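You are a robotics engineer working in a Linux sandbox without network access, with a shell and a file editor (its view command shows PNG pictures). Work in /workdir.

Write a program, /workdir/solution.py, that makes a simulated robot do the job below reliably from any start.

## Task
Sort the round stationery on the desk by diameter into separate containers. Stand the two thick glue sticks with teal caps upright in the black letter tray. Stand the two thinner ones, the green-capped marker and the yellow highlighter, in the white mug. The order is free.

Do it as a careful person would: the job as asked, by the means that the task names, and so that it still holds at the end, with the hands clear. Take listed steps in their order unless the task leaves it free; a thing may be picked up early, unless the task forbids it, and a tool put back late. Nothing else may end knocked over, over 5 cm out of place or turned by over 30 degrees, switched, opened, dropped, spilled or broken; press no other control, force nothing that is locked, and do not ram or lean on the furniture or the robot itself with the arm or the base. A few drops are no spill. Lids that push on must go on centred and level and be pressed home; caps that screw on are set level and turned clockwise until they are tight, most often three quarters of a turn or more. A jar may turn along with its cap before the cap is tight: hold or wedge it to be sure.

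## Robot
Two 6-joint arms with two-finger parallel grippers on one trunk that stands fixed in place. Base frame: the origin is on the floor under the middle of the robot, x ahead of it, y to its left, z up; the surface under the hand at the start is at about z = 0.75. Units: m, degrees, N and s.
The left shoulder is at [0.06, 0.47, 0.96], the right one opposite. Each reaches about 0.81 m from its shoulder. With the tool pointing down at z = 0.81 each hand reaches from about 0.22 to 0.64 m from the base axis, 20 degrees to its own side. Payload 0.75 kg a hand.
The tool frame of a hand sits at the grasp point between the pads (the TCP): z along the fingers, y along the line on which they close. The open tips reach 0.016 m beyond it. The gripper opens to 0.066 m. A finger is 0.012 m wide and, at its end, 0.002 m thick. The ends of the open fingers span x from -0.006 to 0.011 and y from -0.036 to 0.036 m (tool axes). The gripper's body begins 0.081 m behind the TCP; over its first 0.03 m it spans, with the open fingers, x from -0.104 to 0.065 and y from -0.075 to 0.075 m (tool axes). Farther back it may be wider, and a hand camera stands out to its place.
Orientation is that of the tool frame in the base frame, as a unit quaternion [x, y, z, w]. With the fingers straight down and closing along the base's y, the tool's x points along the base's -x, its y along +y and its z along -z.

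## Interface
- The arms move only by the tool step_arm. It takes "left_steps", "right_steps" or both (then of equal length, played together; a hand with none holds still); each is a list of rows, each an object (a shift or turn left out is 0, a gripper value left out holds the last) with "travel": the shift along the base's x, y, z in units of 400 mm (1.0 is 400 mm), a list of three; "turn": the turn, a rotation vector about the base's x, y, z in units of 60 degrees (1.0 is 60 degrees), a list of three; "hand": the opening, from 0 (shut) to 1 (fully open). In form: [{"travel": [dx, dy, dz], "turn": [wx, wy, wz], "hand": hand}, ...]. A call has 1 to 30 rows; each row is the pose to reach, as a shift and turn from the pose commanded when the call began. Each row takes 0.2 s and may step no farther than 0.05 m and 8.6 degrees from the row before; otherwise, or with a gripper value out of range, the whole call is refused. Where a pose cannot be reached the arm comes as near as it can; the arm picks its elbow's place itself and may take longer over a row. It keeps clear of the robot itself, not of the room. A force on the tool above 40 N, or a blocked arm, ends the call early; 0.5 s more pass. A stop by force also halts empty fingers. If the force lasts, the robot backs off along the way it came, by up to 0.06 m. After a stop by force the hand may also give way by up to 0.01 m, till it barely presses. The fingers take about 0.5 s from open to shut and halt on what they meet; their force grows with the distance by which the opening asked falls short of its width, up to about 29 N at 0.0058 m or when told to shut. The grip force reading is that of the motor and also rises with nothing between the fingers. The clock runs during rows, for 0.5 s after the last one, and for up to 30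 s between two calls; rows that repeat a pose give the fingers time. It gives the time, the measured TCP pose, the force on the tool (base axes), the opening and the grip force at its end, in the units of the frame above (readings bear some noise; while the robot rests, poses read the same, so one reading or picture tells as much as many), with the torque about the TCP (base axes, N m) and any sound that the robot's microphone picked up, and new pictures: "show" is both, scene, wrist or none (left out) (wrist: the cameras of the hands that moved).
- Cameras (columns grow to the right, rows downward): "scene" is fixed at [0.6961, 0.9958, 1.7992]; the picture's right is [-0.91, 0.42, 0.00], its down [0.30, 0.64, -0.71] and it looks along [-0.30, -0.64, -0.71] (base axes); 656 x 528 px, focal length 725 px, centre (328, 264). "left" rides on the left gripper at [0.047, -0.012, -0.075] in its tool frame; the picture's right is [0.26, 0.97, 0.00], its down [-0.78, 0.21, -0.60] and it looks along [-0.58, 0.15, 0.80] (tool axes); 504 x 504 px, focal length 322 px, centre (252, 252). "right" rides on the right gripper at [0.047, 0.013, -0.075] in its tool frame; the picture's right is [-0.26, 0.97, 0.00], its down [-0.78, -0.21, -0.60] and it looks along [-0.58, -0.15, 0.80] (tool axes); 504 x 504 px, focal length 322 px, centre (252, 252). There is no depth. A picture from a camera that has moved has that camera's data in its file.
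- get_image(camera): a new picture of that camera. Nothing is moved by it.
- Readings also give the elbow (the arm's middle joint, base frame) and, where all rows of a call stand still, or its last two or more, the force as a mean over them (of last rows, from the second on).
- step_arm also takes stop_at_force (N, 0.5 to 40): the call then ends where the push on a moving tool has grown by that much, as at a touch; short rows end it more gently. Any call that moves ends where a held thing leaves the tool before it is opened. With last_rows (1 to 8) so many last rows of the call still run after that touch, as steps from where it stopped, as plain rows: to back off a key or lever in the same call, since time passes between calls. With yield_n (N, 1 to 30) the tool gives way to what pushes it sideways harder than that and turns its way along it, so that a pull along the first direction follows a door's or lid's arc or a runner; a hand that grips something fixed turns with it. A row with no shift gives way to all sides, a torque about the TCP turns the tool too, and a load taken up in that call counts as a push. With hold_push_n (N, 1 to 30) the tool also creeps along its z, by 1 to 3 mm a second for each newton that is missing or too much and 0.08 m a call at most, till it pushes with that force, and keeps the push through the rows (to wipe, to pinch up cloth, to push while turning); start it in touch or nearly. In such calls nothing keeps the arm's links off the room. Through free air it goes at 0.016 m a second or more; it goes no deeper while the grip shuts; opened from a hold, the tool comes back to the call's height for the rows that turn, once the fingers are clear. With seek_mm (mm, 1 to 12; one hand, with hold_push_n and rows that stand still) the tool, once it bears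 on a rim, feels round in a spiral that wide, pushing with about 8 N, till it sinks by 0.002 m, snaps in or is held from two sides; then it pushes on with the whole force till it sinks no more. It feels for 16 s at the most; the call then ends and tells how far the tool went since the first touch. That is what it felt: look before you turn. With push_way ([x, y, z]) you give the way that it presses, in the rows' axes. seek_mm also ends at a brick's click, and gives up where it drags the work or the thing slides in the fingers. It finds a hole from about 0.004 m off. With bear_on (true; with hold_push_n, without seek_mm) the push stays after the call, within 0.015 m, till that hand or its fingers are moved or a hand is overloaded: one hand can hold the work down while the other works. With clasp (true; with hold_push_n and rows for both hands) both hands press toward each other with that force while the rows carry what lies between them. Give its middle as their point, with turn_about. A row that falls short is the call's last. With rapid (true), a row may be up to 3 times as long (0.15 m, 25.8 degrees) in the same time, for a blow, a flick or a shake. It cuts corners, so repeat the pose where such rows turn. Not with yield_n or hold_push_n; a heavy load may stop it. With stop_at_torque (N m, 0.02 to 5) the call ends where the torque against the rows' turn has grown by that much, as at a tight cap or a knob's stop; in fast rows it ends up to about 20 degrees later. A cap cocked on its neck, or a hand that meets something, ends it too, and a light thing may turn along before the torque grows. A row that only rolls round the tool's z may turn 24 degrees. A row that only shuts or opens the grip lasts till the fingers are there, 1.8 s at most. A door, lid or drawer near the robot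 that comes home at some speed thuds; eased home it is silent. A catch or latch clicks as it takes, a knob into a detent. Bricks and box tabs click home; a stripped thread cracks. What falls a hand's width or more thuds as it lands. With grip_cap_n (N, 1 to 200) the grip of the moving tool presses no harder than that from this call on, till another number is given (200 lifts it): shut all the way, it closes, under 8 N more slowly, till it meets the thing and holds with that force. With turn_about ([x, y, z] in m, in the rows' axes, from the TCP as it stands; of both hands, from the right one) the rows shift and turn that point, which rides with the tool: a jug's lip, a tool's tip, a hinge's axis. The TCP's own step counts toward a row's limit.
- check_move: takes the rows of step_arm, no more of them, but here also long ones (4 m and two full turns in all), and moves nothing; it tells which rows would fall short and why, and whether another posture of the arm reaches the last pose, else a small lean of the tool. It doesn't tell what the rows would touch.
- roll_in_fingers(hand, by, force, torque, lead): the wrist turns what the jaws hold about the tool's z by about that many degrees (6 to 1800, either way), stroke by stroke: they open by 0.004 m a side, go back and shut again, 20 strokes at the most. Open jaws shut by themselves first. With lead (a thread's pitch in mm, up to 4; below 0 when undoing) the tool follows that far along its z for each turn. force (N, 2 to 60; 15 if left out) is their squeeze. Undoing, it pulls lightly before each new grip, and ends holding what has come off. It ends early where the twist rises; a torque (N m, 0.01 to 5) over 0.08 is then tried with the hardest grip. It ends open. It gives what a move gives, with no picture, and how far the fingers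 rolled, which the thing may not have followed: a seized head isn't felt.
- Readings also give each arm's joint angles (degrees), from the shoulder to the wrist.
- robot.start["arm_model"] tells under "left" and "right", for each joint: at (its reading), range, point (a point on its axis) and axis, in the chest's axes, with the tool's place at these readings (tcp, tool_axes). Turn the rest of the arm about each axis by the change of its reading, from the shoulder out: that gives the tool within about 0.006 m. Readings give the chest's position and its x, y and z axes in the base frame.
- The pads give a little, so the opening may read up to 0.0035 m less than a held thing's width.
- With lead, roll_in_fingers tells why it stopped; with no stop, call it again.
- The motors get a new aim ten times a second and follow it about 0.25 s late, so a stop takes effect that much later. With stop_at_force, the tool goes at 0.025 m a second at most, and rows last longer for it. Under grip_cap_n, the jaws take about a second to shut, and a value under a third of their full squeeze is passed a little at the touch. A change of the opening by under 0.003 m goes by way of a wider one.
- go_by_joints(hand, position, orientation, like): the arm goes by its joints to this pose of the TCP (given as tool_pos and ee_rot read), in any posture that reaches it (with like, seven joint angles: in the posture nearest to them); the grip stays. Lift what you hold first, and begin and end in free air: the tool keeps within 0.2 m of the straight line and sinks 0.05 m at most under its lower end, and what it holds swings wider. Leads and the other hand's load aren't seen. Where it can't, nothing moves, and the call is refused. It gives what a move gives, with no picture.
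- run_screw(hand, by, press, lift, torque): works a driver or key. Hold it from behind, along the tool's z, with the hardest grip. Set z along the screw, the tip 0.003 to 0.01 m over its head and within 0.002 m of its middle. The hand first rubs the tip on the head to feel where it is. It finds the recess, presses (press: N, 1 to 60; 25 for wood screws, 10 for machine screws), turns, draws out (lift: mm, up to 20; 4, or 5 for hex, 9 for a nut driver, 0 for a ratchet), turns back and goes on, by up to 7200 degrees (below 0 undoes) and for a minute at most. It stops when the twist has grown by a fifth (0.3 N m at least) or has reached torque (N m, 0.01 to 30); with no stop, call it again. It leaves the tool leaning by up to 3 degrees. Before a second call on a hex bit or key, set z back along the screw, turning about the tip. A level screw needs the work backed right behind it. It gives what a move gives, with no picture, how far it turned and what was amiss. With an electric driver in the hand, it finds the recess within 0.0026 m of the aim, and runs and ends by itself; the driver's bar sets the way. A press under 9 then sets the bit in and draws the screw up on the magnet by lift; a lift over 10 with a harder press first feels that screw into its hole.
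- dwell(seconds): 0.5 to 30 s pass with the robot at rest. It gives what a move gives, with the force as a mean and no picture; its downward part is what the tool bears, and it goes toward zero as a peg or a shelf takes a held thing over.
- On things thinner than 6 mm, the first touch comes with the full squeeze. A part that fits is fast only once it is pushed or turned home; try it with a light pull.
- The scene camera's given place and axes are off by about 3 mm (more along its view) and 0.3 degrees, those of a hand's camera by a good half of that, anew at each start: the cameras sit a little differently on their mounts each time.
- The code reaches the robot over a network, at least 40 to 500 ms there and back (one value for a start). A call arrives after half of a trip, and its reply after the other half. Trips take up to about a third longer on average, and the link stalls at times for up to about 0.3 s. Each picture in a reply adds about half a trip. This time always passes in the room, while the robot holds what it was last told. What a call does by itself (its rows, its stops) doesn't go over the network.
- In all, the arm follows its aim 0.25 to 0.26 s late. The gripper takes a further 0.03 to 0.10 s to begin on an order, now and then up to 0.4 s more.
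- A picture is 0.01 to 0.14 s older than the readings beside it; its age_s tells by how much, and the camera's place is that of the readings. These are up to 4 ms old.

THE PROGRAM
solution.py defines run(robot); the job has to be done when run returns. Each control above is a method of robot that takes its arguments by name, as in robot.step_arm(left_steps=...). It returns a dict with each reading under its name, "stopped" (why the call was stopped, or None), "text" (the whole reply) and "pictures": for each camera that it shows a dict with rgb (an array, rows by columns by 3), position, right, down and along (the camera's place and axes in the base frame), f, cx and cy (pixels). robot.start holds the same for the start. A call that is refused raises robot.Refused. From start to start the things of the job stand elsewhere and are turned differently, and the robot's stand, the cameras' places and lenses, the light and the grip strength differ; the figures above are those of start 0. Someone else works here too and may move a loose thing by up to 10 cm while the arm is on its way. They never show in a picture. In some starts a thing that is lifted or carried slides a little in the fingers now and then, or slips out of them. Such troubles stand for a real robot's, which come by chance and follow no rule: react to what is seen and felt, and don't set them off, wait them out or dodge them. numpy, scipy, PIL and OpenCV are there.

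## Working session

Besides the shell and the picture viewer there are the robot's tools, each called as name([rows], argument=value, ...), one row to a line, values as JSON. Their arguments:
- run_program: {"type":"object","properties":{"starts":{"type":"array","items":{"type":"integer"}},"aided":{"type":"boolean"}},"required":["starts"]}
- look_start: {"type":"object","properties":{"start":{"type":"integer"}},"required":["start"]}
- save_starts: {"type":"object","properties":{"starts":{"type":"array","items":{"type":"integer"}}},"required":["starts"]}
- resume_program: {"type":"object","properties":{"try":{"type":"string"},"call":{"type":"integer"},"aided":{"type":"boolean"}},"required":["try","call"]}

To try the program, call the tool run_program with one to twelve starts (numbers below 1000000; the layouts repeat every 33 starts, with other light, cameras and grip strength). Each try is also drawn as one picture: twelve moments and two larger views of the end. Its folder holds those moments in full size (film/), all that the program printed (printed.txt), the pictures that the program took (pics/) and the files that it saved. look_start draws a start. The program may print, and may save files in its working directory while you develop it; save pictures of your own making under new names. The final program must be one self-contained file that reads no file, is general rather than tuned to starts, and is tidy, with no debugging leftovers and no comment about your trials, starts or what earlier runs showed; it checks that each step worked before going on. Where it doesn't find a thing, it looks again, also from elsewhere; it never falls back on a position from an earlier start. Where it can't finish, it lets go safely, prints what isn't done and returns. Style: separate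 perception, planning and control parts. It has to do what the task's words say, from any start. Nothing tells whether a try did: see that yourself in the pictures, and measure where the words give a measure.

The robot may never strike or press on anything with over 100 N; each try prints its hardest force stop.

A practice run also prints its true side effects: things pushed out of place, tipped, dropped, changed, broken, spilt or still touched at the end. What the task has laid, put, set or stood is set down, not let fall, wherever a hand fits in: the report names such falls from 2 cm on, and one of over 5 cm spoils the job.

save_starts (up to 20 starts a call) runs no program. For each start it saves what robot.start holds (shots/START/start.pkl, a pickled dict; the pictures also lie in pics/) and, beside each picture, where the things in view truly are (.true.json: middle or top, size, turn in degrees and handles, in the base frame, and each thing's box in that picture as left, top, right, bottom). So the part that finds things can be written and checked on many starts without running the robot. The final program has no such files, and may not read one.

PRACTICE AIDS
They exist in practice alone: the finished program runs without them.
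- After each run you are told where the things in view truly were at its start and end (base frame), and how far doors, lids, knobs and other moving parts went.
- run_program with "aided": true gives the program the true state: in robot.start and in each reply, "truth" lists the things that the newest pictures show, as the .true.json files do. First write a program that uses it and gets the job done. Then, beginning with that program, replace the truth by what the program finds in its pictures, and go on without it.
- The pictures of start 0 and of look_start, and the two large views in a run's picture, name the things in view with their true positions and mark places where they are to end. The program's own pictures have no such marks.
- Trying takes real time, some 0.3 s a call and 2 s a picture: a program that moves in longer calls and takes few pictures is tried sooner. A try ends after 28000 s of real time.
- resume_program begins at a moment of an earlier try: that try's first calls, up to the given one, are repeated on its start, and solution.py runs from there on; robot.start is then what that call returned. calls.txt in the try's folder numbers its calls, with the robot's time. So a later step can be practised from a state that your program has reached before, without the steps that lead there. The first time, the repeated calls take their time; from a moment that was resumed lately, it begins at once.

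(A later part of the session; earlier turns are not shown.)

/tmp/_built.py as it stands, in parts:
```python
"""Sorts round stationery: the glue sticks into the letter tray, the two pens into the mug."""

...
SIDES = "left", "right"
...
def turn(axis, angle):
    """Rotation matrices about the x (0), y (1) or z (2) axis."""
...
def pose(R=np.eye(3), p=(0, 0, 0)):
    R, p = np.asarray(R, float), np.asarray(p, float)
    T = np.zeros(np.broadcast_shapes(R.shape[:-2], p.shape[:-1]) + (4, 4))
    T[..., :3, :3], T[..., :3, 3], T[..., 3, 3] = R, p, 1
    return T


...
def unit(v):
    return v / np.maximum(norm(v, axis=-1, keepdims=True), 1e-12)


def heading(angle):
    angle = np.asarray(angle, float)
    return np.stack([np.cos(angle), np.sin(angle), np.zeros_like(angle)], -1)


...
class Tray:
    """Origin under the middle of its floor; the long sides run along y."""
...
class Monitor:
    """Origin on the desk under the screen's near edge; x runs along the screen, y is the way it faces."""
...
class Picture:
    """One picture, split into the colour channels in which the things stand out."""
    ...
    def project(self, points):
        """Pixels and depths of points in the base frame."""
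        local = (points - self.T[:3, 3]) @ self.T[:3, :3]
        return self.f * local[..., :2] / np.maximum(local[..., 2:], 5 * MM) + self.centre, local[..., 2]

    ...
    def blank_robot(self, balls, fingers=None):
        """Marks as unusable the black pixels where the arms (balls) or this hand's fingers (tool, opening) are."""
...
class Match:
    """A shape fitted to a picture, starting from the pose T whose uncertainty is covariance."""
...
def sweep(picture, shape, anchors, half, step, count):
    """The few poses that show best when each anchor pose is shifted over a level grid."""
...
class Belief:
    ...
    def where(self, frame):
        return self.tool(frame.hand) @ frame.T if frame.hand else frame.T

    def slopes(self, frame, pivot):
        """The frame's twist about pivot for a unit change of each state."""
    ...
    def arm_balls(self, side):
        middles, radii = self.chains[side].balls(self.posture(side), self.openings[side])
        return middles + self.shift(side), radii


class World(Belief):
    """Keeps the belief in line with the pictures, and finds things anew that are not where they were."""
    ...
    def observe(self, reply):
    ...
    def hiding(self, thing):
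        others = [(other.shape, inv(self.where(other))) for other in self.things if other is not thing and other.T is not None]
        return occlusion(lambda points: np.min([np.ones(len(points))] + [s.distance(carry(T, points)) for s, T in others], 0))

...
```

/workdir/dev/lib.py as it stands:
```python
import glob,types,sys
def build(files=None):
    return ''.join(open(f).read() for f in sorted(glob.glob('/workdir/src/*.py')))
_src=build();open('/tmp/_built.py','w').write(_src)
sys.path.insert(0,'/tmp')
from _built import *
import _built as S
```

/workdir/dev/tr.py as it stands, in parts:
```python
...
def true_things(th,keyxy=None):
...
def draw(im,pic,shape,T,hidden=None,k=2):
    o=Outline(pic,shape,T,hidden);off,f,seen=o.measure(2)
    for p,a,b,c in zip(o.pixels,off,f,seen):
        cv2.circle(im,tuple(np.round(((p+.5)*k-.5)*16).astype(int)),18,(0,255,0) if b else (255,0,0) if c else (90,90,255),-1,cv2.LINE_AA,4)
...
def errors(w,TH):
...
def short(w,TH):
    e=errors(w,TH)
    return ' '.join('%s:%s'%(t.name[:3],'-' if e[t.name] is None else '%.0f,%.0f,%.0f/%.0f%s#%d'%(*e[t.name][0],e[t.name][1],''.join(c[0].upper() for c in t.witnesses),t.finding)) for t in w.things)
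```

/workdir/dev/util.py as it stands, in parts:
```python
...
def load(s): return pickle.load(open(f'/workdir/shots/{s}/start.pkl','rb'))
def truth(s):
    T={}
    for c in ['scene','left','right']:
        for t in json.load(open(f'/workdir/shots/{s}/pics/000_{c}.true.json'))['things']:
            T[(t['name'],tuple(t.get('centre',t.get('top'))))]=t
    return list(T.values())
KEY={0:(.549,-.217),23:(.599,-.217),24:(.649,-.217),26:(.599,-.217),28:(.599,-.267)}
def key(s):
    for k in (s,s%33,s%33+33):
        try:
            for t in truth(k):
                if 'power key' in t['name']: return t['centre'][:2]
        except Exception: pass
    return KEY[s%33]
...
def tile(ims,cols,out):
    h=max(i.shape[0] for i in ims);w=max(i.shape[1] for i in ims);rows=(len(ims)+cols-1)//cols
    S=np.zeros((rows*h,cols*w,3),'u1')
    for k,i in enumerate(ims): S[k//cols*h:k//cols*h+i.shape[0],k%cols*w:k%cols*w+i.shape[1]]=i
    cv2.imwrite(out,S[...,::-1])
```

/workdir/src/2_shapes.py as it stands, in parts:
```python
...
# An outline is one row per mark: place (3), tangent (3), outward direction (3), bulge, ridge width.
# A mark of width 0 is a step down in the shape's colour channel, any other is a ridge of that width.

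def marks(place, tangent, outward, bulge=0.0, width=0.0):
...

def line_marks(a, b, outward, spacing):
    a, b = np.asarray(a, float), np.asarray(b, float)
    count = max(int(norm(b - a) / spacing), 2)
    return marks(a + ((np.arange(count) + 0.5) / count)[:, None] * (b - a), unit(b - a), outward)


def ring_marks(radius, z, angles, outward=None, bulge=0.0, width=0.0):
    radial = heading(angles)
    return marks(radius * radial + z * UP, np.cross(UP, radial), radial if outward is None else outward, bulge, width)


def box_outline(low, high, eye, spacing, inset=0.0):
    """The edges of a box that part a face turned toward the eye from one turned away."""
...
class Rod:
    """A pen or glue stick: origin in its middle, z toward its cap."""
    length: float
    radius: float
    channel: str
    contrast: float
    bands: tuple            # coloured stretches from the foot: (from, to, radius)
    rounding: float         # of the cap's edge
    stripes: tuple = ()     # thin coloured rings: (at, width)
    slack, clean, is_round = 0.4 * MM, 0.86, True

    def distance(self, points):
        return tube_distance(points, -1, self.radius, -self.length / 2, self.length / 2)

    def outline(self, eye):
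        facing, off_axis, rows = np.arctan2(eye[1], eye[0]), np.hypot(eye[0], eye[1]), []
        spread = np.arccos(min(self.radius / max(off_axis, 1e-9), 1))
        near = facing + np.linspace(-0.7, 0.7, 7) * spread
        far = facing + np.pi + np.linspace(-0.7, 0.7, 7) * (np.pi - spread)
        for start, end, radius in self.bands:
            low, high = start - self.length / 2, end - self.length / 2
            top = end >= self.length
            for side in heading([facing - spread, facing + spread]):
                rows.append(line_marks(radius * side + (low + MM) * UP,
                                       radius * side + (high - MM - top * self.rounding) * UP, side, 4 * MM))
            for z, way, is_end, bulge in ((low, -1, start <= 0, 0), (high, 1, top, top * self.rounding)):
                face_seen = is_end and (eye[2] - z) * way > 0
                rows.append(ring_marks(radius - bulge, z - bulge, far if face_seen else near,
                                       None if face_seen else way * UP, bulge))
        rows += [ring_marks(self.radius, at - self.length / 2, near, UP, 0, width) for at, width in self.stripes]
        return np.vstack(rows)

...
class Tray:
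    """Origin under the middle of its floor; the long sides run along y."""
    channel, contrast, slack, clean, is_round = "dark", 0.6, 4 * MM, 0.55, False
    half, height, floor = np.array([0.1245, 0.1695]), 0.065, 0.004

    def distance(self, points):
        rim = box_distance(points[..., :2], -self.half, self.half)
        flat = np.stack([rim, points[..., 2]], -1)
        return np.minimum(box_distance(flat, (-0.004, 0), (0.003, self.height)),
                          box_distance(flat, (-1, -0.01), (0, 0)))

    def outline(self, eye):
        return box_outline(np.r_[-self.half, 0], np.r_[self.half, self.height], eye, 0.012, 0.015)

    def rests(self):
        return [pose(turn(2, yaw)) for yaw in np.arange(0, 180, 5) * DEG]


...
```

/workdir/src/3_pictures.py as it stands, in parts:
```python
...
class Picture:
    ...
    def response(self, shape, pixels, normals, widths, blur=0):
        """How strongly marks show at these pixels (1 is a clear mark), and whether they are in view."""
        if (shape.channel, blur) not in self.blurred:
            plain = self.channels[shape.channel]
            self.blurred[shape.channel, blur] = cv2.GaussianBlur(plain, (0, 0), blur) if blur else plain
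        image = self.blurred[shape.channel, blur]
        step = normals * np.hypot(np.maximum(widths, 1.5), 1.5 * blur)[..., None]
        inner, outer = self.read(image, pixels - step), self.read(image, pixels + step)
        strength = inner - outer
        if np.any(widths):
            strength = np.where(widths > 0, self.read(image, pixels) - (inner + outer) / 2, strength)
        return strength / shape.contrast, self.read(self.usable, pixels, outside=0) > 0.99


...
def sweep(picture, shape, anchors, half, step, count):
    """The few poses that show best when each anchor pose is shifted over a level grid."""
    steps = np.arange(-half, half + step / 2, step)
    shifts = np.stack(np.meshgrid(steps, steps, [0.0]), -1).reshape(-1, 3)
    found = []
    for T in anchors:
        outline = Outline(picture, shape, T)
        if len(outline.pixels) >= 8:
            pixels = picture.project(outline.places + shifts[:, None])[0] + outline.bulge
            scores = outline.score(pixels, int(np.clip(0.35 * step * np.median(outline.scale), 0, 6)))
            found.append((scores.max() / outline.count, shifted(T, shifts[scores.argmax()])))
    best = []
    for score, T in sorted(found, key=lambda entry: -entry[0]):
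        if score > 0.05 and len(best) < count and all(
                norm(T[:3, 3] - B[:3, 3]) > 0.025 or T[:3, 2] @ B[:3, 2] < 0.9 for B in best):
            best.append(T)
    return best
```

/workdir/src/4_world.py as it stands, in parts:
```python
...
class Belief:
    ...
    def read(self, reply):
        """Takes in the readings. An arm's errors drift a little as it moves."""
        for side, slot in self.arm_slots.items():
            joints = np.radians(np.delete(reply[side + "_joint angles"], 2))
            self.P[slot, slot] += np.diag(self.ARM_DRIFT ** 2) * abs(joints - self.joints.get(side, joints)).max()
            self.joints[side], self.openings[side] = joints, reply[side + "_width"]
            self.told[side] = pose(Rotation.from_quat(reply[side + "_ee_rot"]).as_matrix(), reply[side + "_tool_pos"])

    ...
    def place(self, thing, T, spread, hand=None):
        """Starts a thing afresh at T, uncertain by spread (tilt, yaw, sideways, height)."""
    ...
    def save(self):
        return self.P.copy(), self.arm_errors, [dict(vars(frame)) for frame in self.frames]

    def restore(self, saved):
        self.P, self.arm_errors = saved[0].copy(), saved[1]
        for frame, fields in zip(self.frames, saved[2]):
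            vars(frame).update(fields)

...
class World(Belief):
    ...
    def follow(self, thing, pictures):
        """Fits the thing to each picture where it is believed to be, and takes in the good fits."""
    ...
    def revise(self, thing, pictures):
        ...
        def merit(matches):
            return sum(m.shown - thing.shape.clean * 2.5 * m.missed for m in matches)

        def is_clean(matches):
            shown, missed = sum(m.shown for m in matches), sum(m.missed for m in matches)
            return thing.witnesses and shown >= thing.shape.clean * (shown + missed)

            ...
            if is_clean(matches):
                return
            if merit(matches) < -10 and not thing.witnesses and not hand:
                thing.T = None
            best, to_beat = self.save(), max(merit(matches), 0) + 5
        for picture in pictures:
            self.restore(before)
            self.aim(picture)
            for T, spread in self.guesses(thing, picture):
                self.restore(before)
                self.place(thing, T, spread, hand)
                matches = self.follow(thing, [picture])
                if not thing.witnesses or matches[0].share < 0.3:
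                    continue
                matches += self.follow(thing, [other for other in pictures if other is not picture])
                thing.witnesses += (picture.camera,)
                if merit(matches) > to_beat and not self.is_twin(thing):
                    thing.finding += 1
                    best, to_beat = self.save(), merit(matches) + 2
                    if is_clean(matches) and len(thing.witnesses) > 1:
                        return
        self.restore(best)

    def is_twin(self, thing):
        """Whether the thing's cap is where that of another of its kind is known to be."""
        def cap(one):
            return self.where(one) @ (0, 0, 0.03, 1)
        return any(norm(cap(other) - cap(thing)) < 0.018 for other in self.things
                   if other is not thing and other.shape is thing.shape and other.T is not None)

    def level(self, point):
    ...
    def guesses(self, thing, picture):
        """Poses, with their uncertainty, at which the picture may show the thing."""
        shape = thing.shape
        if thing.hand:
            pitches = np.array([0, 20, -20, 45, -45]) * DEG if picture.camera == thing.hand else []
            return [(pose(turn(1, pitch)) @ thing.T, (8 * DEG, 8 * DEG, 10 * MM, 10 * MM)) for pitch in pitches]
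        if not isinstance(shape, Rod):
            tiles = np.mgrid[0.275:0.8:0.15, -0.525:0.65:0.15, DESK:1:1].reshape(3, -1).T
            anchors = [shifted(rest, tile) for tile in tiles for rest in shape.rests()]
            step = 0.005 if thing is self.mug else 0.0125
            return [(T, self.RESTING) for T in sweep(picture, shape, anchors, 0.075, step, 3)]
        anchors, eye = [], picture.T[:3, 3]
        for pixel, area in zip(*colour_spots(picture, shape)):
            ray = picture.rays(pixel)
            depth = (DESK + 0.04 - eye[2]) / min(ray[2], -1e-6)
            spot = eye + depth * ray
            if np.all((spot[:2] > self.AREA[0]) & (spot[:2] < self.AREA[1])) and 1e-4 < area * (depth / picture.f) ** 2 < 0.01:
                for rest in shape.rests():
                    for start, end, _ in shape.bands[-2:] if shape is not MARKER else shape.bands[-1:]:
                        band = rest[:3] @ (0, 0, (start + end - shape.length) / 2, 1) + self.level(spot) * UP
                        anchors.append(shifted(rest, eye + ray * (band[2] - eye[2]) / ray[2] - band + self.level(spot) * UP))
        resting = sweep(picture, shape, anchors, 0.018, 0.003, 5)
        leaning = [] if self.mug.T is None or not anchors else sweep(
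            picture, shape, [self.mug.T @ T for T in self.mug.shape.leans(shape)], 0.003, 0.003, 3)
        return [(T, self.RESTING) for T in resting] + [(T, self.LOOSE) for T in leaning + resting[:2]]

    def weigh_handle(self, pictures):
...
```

```bash
cd /workdir/dev; cat >> tr.py <<'E'
def overlay(w,reply,k=1,cams=('scene','left','right'),gamma=.8):
    ims=[]
    for c in cams:
        if c not in reply['pictures']: continue
        d=reply['pictures'][c];pic=Picture(c,d);w.aim(pic)
        pic.blank_robot([w.arm_balls(o) for o in SIDES if o!=c],(w.told[c],w.openings[c]) if c in SIDES else None)
        im=cv2.resize((255*(np.asarray(d['rgb'])/255.)**gamma).astype('u1'),None,fx=k,fy=k,interpolation=cv2.INTER_CUBIC)
        for t in w.things:
            if t.T is not None: draw(im,pic,t.shape,w.where(t),w.hiding(t),k)
        ims.append(im)
    return ims
E
cat > t_ov.py <<'E'
from tr import *
import sys
ims=[]
for s in map(int,sys.argv[1:]):
    st=load(s);w=World(st);w.observe(st);ims+=overlay(w,st);print(s,short(w,true_things(truth(s),key(s))))
tile(ims,3,'a.png')
E
export OMP_NUM_THREADS=1; python3 t_ov.py 7 11 25
```

```text
7 mug:0,-1,-0/0LS#1 mar:0,-2,-0/0RS#1 hig:0,-2,0/0RS#1 fir:-12,12,3/23S#1 sec:- let:4,-2,-0/0LS#1 mon:-0,-0,0/0RS#1
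11 mug:3,-8,0/0RS#1 mar:3,-10,-0/0RS#1 hig:3,-10,0/0RS#1 fir:12,-103,-37/90S#1 sec:3,-9,-0/0S#1 let:5,-23,0/0LS#1 mon:5,-1,-0/5S#1
25 mug:-2,-2,0/0RS#1 mar:-2,-2,-0/0RS#1 hig:-2,-3,0/0RS#1 fir:-2,0,-0/0LS#1 sec:-2,-0,-0/0S#1 let:-3,-61,-0/0LS#1 mon:0,-0,-0/3RS#1
```

View /workdir/dev/a.png

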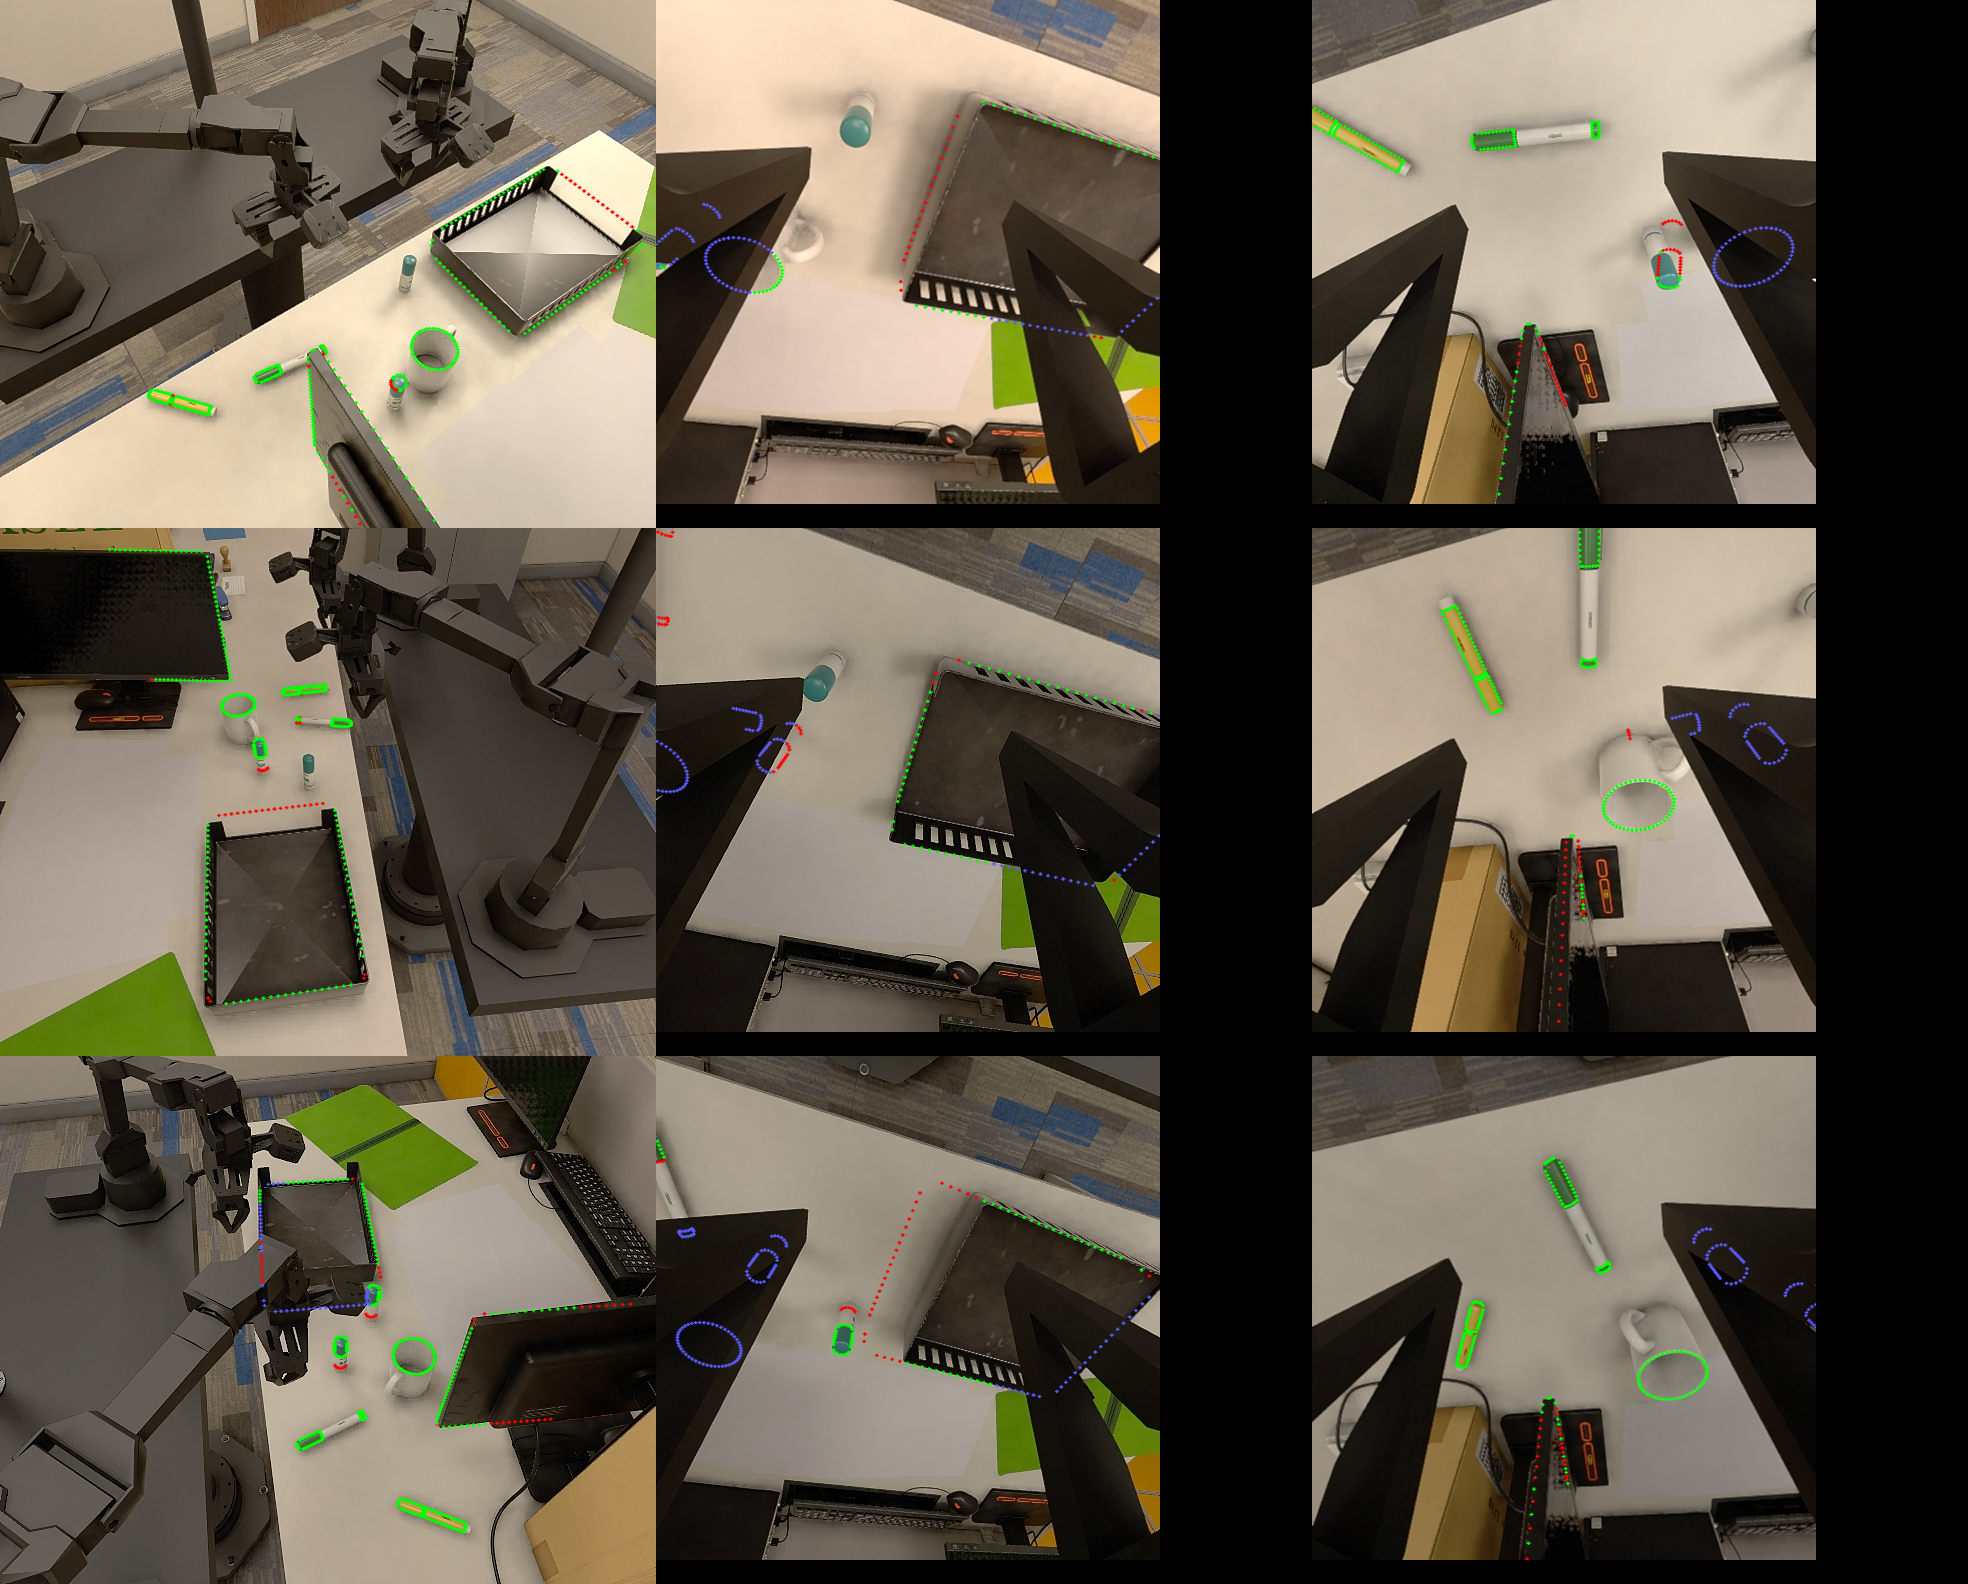

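```bash
cd /workdir; python3 - <<'E'
s=open('src/2_shapes.py').read()
s=s.replace('''        rows += [ring_marks(self.radius, at - self.length / 2, near, UP, 0, width) for at, width in self.stripes]
''','''        if off_axis > 4.5 * (eye @ eye):
            rows += [ring_marks(self.radius, at - self.length / 2, near, UP, 0, width) for at, width in self.stripes]
''')
s=s.replace("# thin coloured rings: (at, width)","# thin coloured rings that show only from near by: (at, width)")
s=s.replace('''        return box_outline(np.r_[-self.half, 0], np.r_[self.half, self.height], eye, 0.012, 0.015)

    def rests(self):
        return [pose(turn(2, yaw)) for yaw in np.arange(0, 180, 5) * DEG]''','''        rows = []
        for outward in heading(np.array([0, 90, 180, 270]) * DEG):
            along, is_open = np.cross(UP, outward), outward[1] < -0.5
            out, aside = abs(outward[:2]) @ self.half, abs(along[:2]) @ self.half - 0.02 - 0.015 * is_open
            edges = [] if is_open else [(out + 0.0015, self.height - MM)]
            if is_open or eye @ outward > out:
                edges.append((out - 0.002, 0.005 * (eye @ outward < out)))
            rows += [line_marks(d * outward - aside * along + z * UP, d * outward + aside * along + z * UP,
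                                outward + UP * (z > 0) * (eye @ outward < out), 0.012) for d, z in edges]
        return np.vstack(rows)

    def rests(self):
        return [pose(turn(2, yaw)) for yaw in np.arange(0, 360, 6) * DEG]''')
s=s.replace('"""Origin under the middle of its floor; the long sides run along y."""','"""Origin under the middle of its floor; the long sides run along y, and the front at -y is open."""')
s=s.replace('channel, contrast, slack, clean, is_round = "dark", 0.6, 4 * MM, 0.55, False\n    half','channel, contrast, slack, clean, is_round = "dark", 0.5, 4 * MM, 0.6, False\n    half')
open('src/2_shapes.py','w').write(s)
s=open('src/4_world.py').read()
s=s.replace('''            for T, spread in self.guesses(thing, picture):
                self.restore(before)
                self.place(thing, T, spread, hand)
                matches = self.follow(thing, [picture])
                if not thing.witnesses or matches[0].share < 0.3:
                    continue
                matches += self.follow(thing, [other for other in pictures if other is not picture])
                thing.witnesses += (picture.camera,)
                if merit(matches) > to_beat and not self.is_twin(thing):
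                    thing.finding += 1
                    best, to_beat = self.save(), merit(matches) + 2
                    if is_clean(matches) and len(thing.witnesses) > 1:
                        return
''','''            for T, spread, oddness in self.guesses(thing, picture):
                self.restore(before)
                self.place(thing, T, spread, hand)
                matches = self.follow(thing, [picture])
                if not thing.witnesses or matches[0].share < 0.3 or self.is_twin(thing, picture):
                    continue
                matches += self.follow(thing, [other for other in pictures if other is not picture])
                thing.witnesses += (picture.camera,)
                if merit(matches) - oddness > to_beat:
                    thing.finding += 1
                    best, to_beat = self.save(), merit(matches) - oddness + 2
                    if is_clean(matches) and len(thing.witnesses) > 1 and not oddness:
                        return
''')
s=s.replace('''    def is_twin(self, thing):
        """Whether the thing's cap is where that of another of its kind is known to be."""
        def cap(one):
            return self.where(one) @ (0, 0, 0.03, 1)
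        return any(norm(cap(other) - cap(thing)) < 0.018 for other in self.things
                   if other is not thing and other.shape is thing.shape and other.T is not None)
''','''    def is_twin(self, thing, picture):
        """Whether the picture has the thing's cap where that of another of its kind is known to be."""
        def to_cap(one):
            return (self.where(one) @ (0, 0, 0.03, 1) - picture.T[:, 3])[:3]
        return any(norm(np.cross(to_cap(other), unit(to_cap(thing)))) < 0.018 for other in self.things
                   if other is not thing and other.shape is thing.shape and other.T is not None)
''')
s=s.replace("(8 * DEG, 8 * DEG, 10 * MM, 10 * MM)) for","(8 * DEG, 8 * DEG, 10 * MM, 10 * MM), 0) for")
s=s.replace("return [(T, self.RESTING) for T in sweep(picture, shape, anchors, 0.075, step, 3)]","return [(T, self.RESTING, 0) for T in sweep(picture, shape, anchors, 0.075, step, 3)]")
s=s.replace('''        resting = sweep(picture, shape, anchors, 0.018, 0.003, 5)
''','''        standing = sweep(picture, shape, [T for T in anchors if T[2, 2] > 0.5], 0.018, 0.003, 3)
        flat = sweep(picture, shape, [T for T in anchors if T[2, 2] < 0.5], 0.018, 0.003, 4)
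''')
s=s.replace('''        return [(T, self.RESTING) for T in resting] + [(T, self.LOOSE) for T in leaning + resting[:2]]
''','''        return ([(T, self.RESTING, 0) for T in standing] + [(T, self.RESTING, 8 * bool(shape.stripes)) for T in flat]
                + [(T, self.LOOSE, 8) for T in leaning] + [(T, self.LOOSE, 25) for T in flat[:2]])
''')
open('src/4_world.py','w').write(s)
E
cd dev; cat > t_start.py <<'E'
from tr import *
import time,sys
for s in map(int,sys.argv[1:]):
    st=load(s);t0=time.time();w=World(st);w.observe(st);TH=true_things(truth(s),key(s));e=errors(w,TH)
    ref=np.median([v[0] for v in e.values() if v],0)
    bad=[n for n,v in e.items() if v is None or norm(v[0]-ref)>12 or v[1]>9]
    if bad: print(s,' '.join(x for x in short(w,TH).split() if x[:3] in [b[:3] for b in bad]),ref.round(),'%.1fs'%(time.time()-t0),flush=True)
E
cat > par.sh <<'E'
export OMP_NUM_THREADS=1 OPENBLAS_NUM_THREADS=1
p=$1; shift; a=(); b=(); i=0; for x in "$@"; do if ((i++%2)); then b+=($x); else a+=($x); fi; done
python3 $p ${a[@]} > /tmp/o1 2>&1 & python3 $p ${b[@]} > /tmp/o2 2>&1; wait; cat /tmp/o1 /tmp/o2
E
bash par.sh t_start.py $(seq 0 39)
```

```text
0 let:- [ 6. -5. -0.] 12.7s
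6 let:82,-990,-0/35S#1 [-4. -3. -0.] 12.5s
8 let:-5,-9,-0/1SL#1 [-2.  5. -0.] 8.6s
10 sec:-62,-74,-37/90S#1 [10.  1. -0.] 7.3s
12 let:- mon:42,-31,-0/16R#1 [-2. -2. -0.] 12.9s
14 mon:- [ 0.  3. -0.] 5.7s
20 let:1,50,-0/0LS#1 mon:5,23,0/1RS#1 [ 1.  6. -0.] 4.5s
24 fir:- sec:- [ 2. -0.  0.] 7.5s
26 let:2,-39,-0/0SL#1 mon:-47,-1,0/1RS#1 [-0. -2.  0.] 10.2s
28 let:247,263,-0/32S#1 [ 2.  1. -0.] 12.7s
30 let:25,4,-0/1LS#1 [-7. -0. -0.] 6.4s
32 let:- [-3. -1. -0.] 12.3s
1 sec:- let:39,7,-0/0S#1 [-3.  6.  0.] 12.5s
5 let:58,8,0/0LS#1 [-7. -5. -0.] 6.8s
7 let:- [-3.  2. -0.] 14.6s
11 let:1,33,0/0LS#1 [ 2. -8.  0.] 7.1s
17 let:-84,-3,-0/1LS#1 [-2. -6. -0.] 6.2s
19 let:- [-5. -2. -0.] 10.4s
23 sec:- [-5. 12.  0.] 10.2s
27 hig:- [-3. -5. -0.] 11.1s
29 hig:5,3,-0/179RS#1 [-2.  3. -0.] 5.1s
31 let:- [-1. -2.  0.] 12.3s
33 let:201,-902,-0/17S#1 [-6.  7. -0.] 10.7s
37 let:-8,59,-0/0LS#1 [ 1. -2. -0.] 5.7s
39 mon:- [ 3. -3. -0.] 8.2s
```

```bash
cd /workdir/dev; cat > t_tray.py <<'E'
from tr import *
ims=[]
for s in (0,6,12,20,26,28,30,32,1,5,7,11,17,19,31,33,37,2):
    st=load(s);w=World(st);TH=true_things(truth(s),key(s));T=[t[2] for t in TH if t[0]=='tray'][0]
    pic=Picture('scene',st['pictures']['scene']);pic.blank_robot([w.arm_balls(o) for o in SIDES])
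    m=Match(pic,Tray(),T,np.diag([0,0,.5*DEG,.008,.008,0])**2,None,w.rng)
    im=(255*(st['pictures']['scene']['rgb']/255.)**.7).astype('u1');draw(im,pic,Tray(),m.T,None,1)
    u=pic.project(T[:3,3])[0];im=cv2.getRectSubPix(im,(290,290),tuple(map(float,u)));cv2.putText(im,'%d %d/%d'%(s,m.shown,m.missed),(3,14),0,.5,(255,255,0));ims.append(im)
tile(ims,6,'a.png')
E
python3 t_tray.py
```

```text
(no output)
```

View /workdir/dev/a.png

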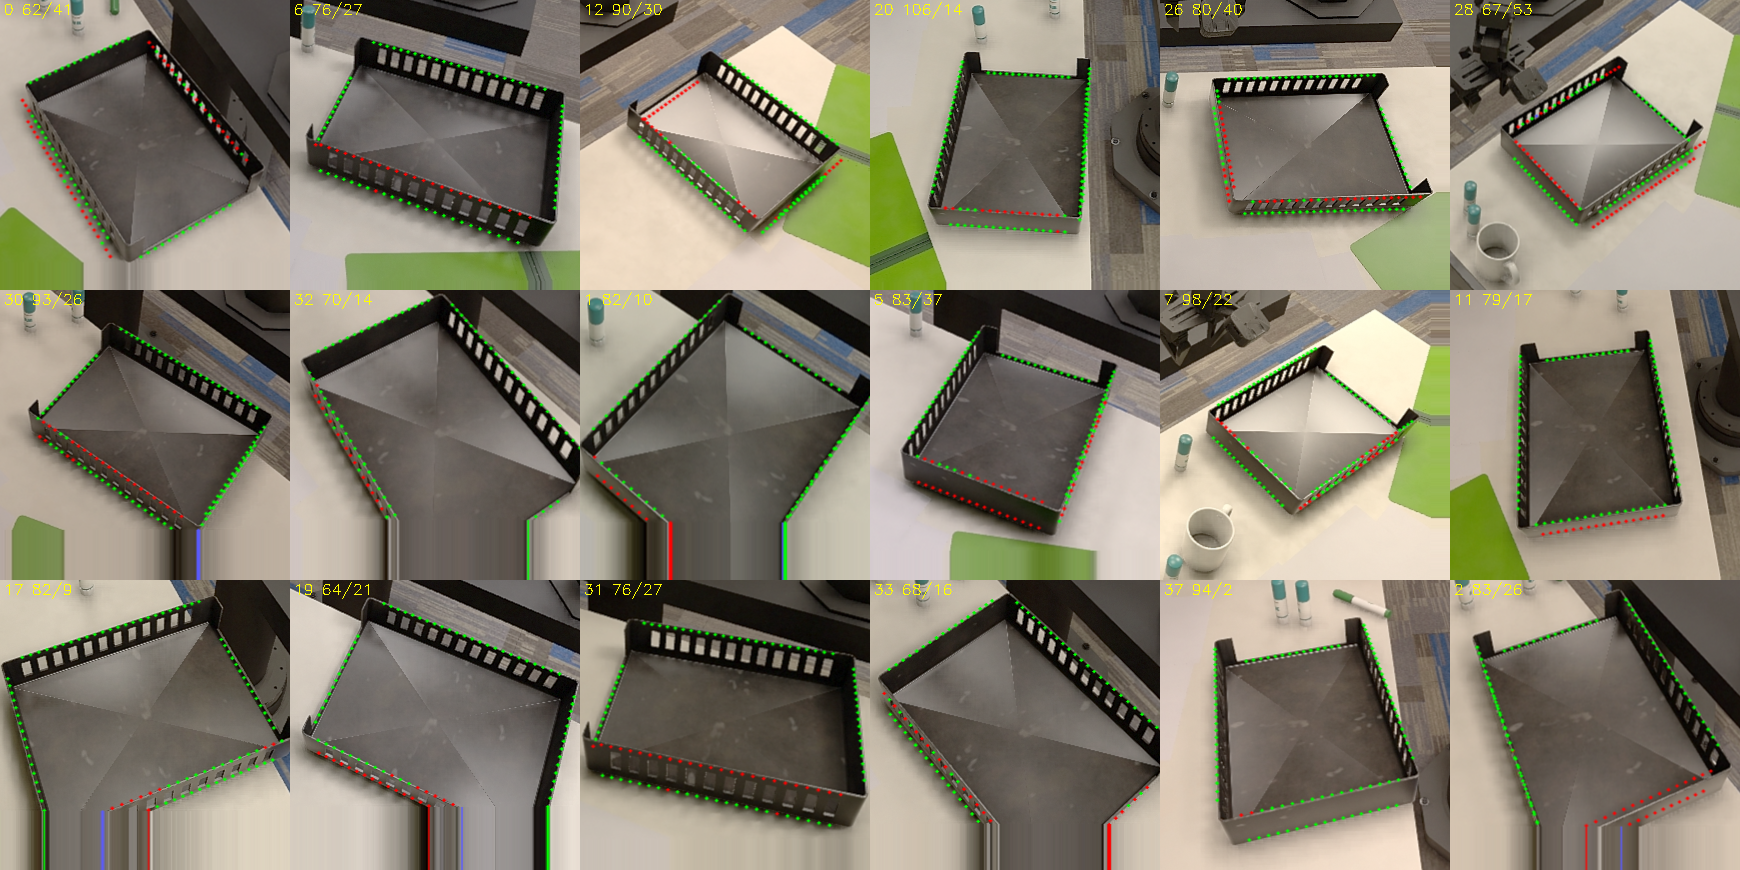

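```bash
cd /workdir; python3 - <<'E'
s=open('src/2_shapes.py').read()
a=s.index("        rows = []\n        for outward in heading");b=s.index("    def rests(self):\n        return [pose(turn(2, yaw)) for yaw in np.arange(0, 360, 6)")
s=s[:a]+'''        rows = []
        for outward in heading(np.array([0, 90, 180, 270]) * DEG):
            along, top = np.cross(UP, outward), (self.height - MM) * UP
            out, aside = abs(outward[:2]) @ self.half, (abs(along[:2]) @ self.half - 0.01) * along
            rim, foot, is_near = (out + 0.0015) * outward, (out - 0.002) * outward, eye @ outward > out
            if outward[1] > -0.5:
                edges = [(rim + top - aside, rim + top + aside, is_near)]
            else:
                edges = [(foot + k * self.gap * along + 0.012 * UP, rim + k * self.gap * along + top, True) for k in (1, -1)]
                edges += [(rim + k * self.gap * along + top, rim + k * aside + top, True) for k in (1, -1)]
                edges += [] if is_near else [(foot - self.gap * along + 0.005 * UP, foot + self.gap * along + 0.005 * UP, True)]
            edges += [(foot - aside, foot + aside, False)] if is_near else []
            rows += [line_marks(a, b, outward + UP * (not is_near), 0.01, EITHER * either) for a, b, either in edges]
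        return np.vstack(rows)

'''+s[b:]
s=s.replace("half, height, floor = np.array([0.1245, 0.1695]), 0.065, 0.004","half, height, floor, gap = np.array([0.1245, 0.1695]), 0.065, 0.004, 0.095")
s=s.replace('"dark", 0.5, 4 * MM, 0.6, False','"dark", 0.4, 4 * MM, 0.6, False')
s=s.replace('''def line_marks(a, b, outward, spacing):''','''def line_marks(a, b, outward, spacing, width=0.0):''').replace("unit(b - a), outward)\n","unit(b - a), outward, 0, width)\n")
s=s.replace('''# A mark of width 0 is a step down in the shape's colour channel, any other is a ridge of that width.
''','''# A mark of width 0 is a step down in the shape's colour channel, one of width EITHER a step up or down,
# any other is a ridge of that width.

EITHER = -1.0

''')
open('src/2_shapes.py','w').write(s)
s=open('src/3_pictures.py').read()
s=s.replace('''        strength = inner - outer
        if np.any(widths):
''','''        strength = np.where(widths < 0, abs(inner - outer), inner - outer)
        if np.any(widths > 0):
''')
s=s.replace("norm(T[:3, 3] - B[:3, 3]) > 0.025 or T[:3, 2] @ B[:3, 2] < 0.9 for B in best)","norm(T[:3, 3] - B[:3, 3]) > 0.01 + 4 * step or np.sum(T[:3, :3] * B[:3, :3]) < 2.8 for B in best)")
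open('src/3_pictures.py','w').write(s)
s=open('src/4_world.py').read()
s=s.replace("sweep(picture, shape, anchors, 0.075, step, 3)]","sweep(picture, shape, anchors, 0.075, step, 5)]")
s=s.replace("tiles = np.mgrid[0.275:0.8:0.15, -0.525:0.65:0.15, DESK:1:1]","tiles = np.mgrid[0.3:0.7:0.15, -0.45:0.65:0.15, DESK:1:1]")
open('src/4_world.py','w').write(s)
E
cd dev; python3 t_tray.py; bash par.sh t_start.py $(seq 0 39)
```

```text
0 let:25,-1,-0/1LS#1 [10. -3. -0.] 7.0s
6 mon:-8,-1,-0/18SR#1 [-8. -1. -0.] 7.7s
8 mon:4,16,-0/7S#1 [-1. -0. -0.] 6.9s
10 sec:-63,-76,-37/90S#1 [ 6.  0. -0.] 7.0s
12 mon:- [-1. -0. -0.] 7.2s
14 mon:- [-0.  2. -0.] 7.7s
24 fir:- sec:- [ 1. -2.  0.] 11.6s
26 mon:-47,1,0/1RS#1 [-1.  0.  0.] 18.0s
32 let:- [-1. -1. -0.] 23.7s
38 let:20,5,-0/0LS#1 [ 1.  1. -0.] 11.1s
Traceback (most recent call last):
  File "/workdir/dev/t_start.py", line 4, in <module>
    st=load(s);t0=time.time();w=World(st);w.observe(st);TH=true_things(truth(s),key(s));e=errors(w,TH)
                                ^^^^^
NameError: name 'World' is not defined
```

View /workdir/dev/a.png

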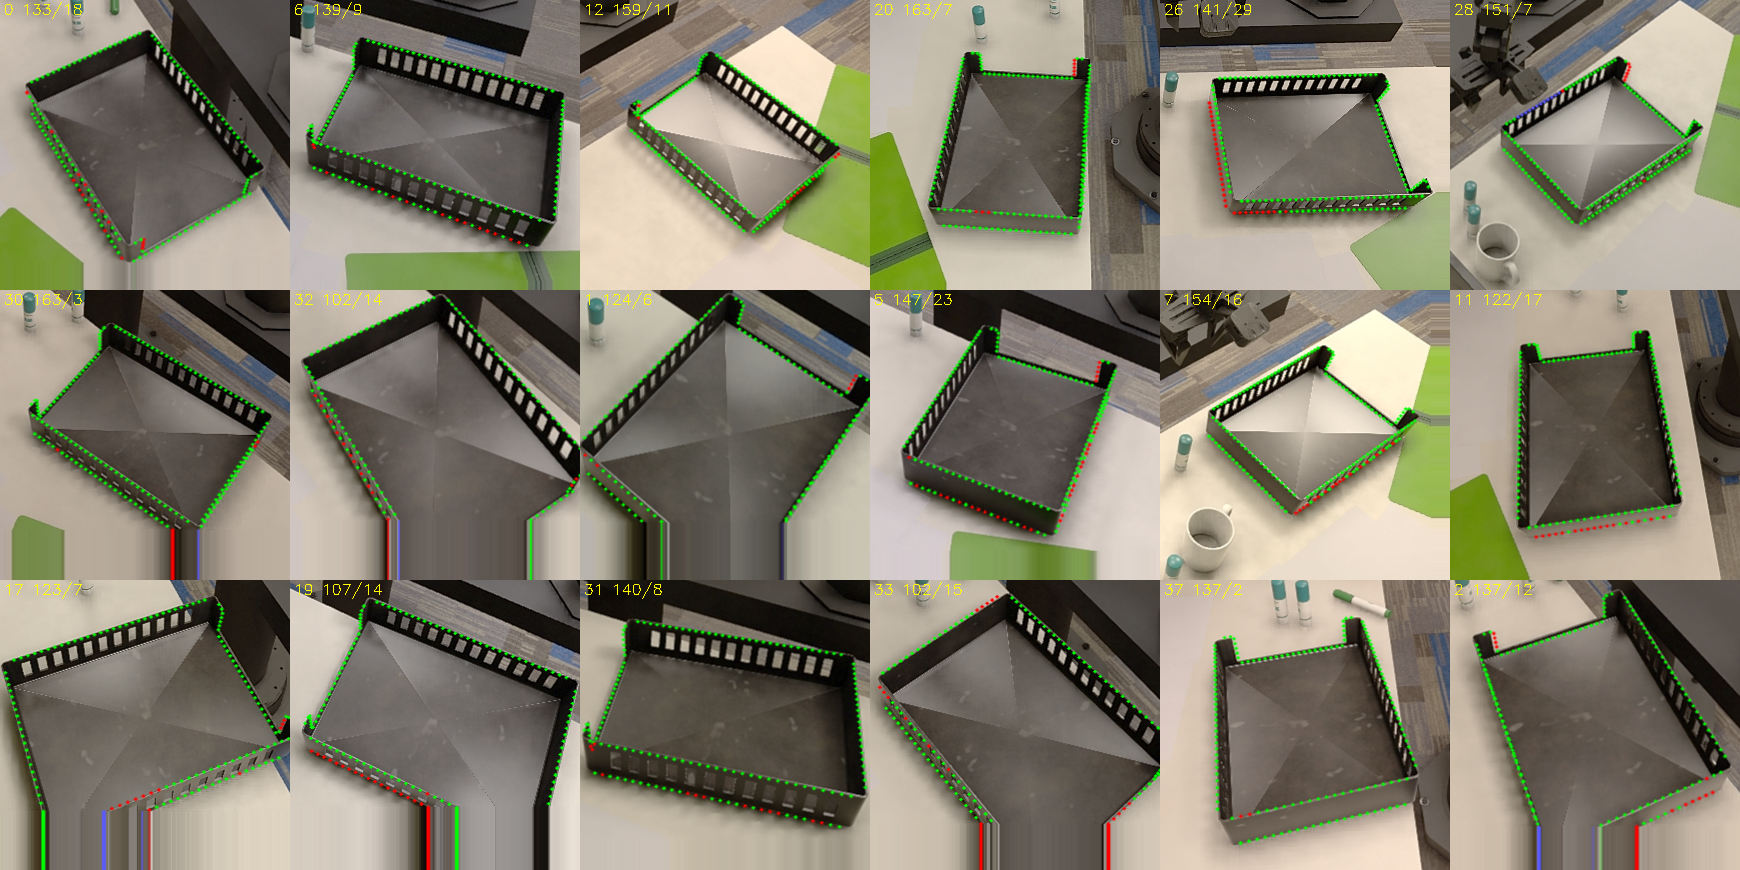

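```bash
cd /workdir/dev; cat > lib.py <<'E'
import glob,sys,os,importlib.util
def build():
    return ''.join(open(f).read() for f in sorted(glob.glob('/workdir/src/*.py')))
_p='/tmp/_built_%d.py'%os.getpid();open(_p,'w').write(build())
_spec=importlib.util.spec_from_file_location('_built',_p);S=importlib.util.module_from_spec(_spec);sys.modules['_built']=S;_spec.loader.exec_module(S)
from _built import *
E
sed -i 's/"dark", 0.4, 4 \* MM, 0.6, False/"dark", 0.4, 4 * MM, 0.75, False/' ../src/2_shapes.py; sed -i 's/26:(.599,-.217)/26:(.549,-.217)/' util.py
cat > t_mon.py <<'E'
from tr import *
ims=[]
for s in (6,8,12,14,39,10,24,11,35,28):
    st=load(s);w=World(st);TH=true_things(truth(s),key(s));T=TH[-1][2]
    for c in('scene','right'):
        pic=Picture(c,st['pictures'][c]);pic.blank_robot([w.arm_balls(o) for o in SIDES if o!=c],(w.told[c],.066) if c!='scene' else None)
        J=w.slopes(w.cameras[c],T[:3,3])
        m=Match(pic,Monitor(),T,J@w.P@J.T+1e-8*np.eye(6),None,w.rng)
        im=(255*(st['pictures'][c]['rgb']/255.)**.7).astype('u1');draw(im,pic,Monitor(),m.T,None,1)
        u=pic.project(T[:3,3]+[.08,0,.22])[0];u=np.clip(u,145,pic.size-146);im=cv2.getRectSubPix(im,(290,290),tuple(map(float,u)));cv2.putText(im,'%d %d/%d'%(s,m.shown,m.missed),(3,14),0,.5,(255,255,0));ims.append(im)
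for s,n in((10,2),(24,2)):
    st=load(s);pic=Picture('scene',st['pictures']['scene'])
    for t in [t for t in true_things(truth(s)) if t[0]=='glue stick']:
        u=pic.project(t[2][:3,3])[0];ims.append(cv2.resize(cv2.getRectSubPix(st['pictures']['scene']['rgb'],(72,72),tuple(map(float,u))),(290,290),interpolation=cv2.INTER_CUBIC))
tile(ims,6,'a.png')
E
python3 t_mon.py
```

```text
(no output)
```

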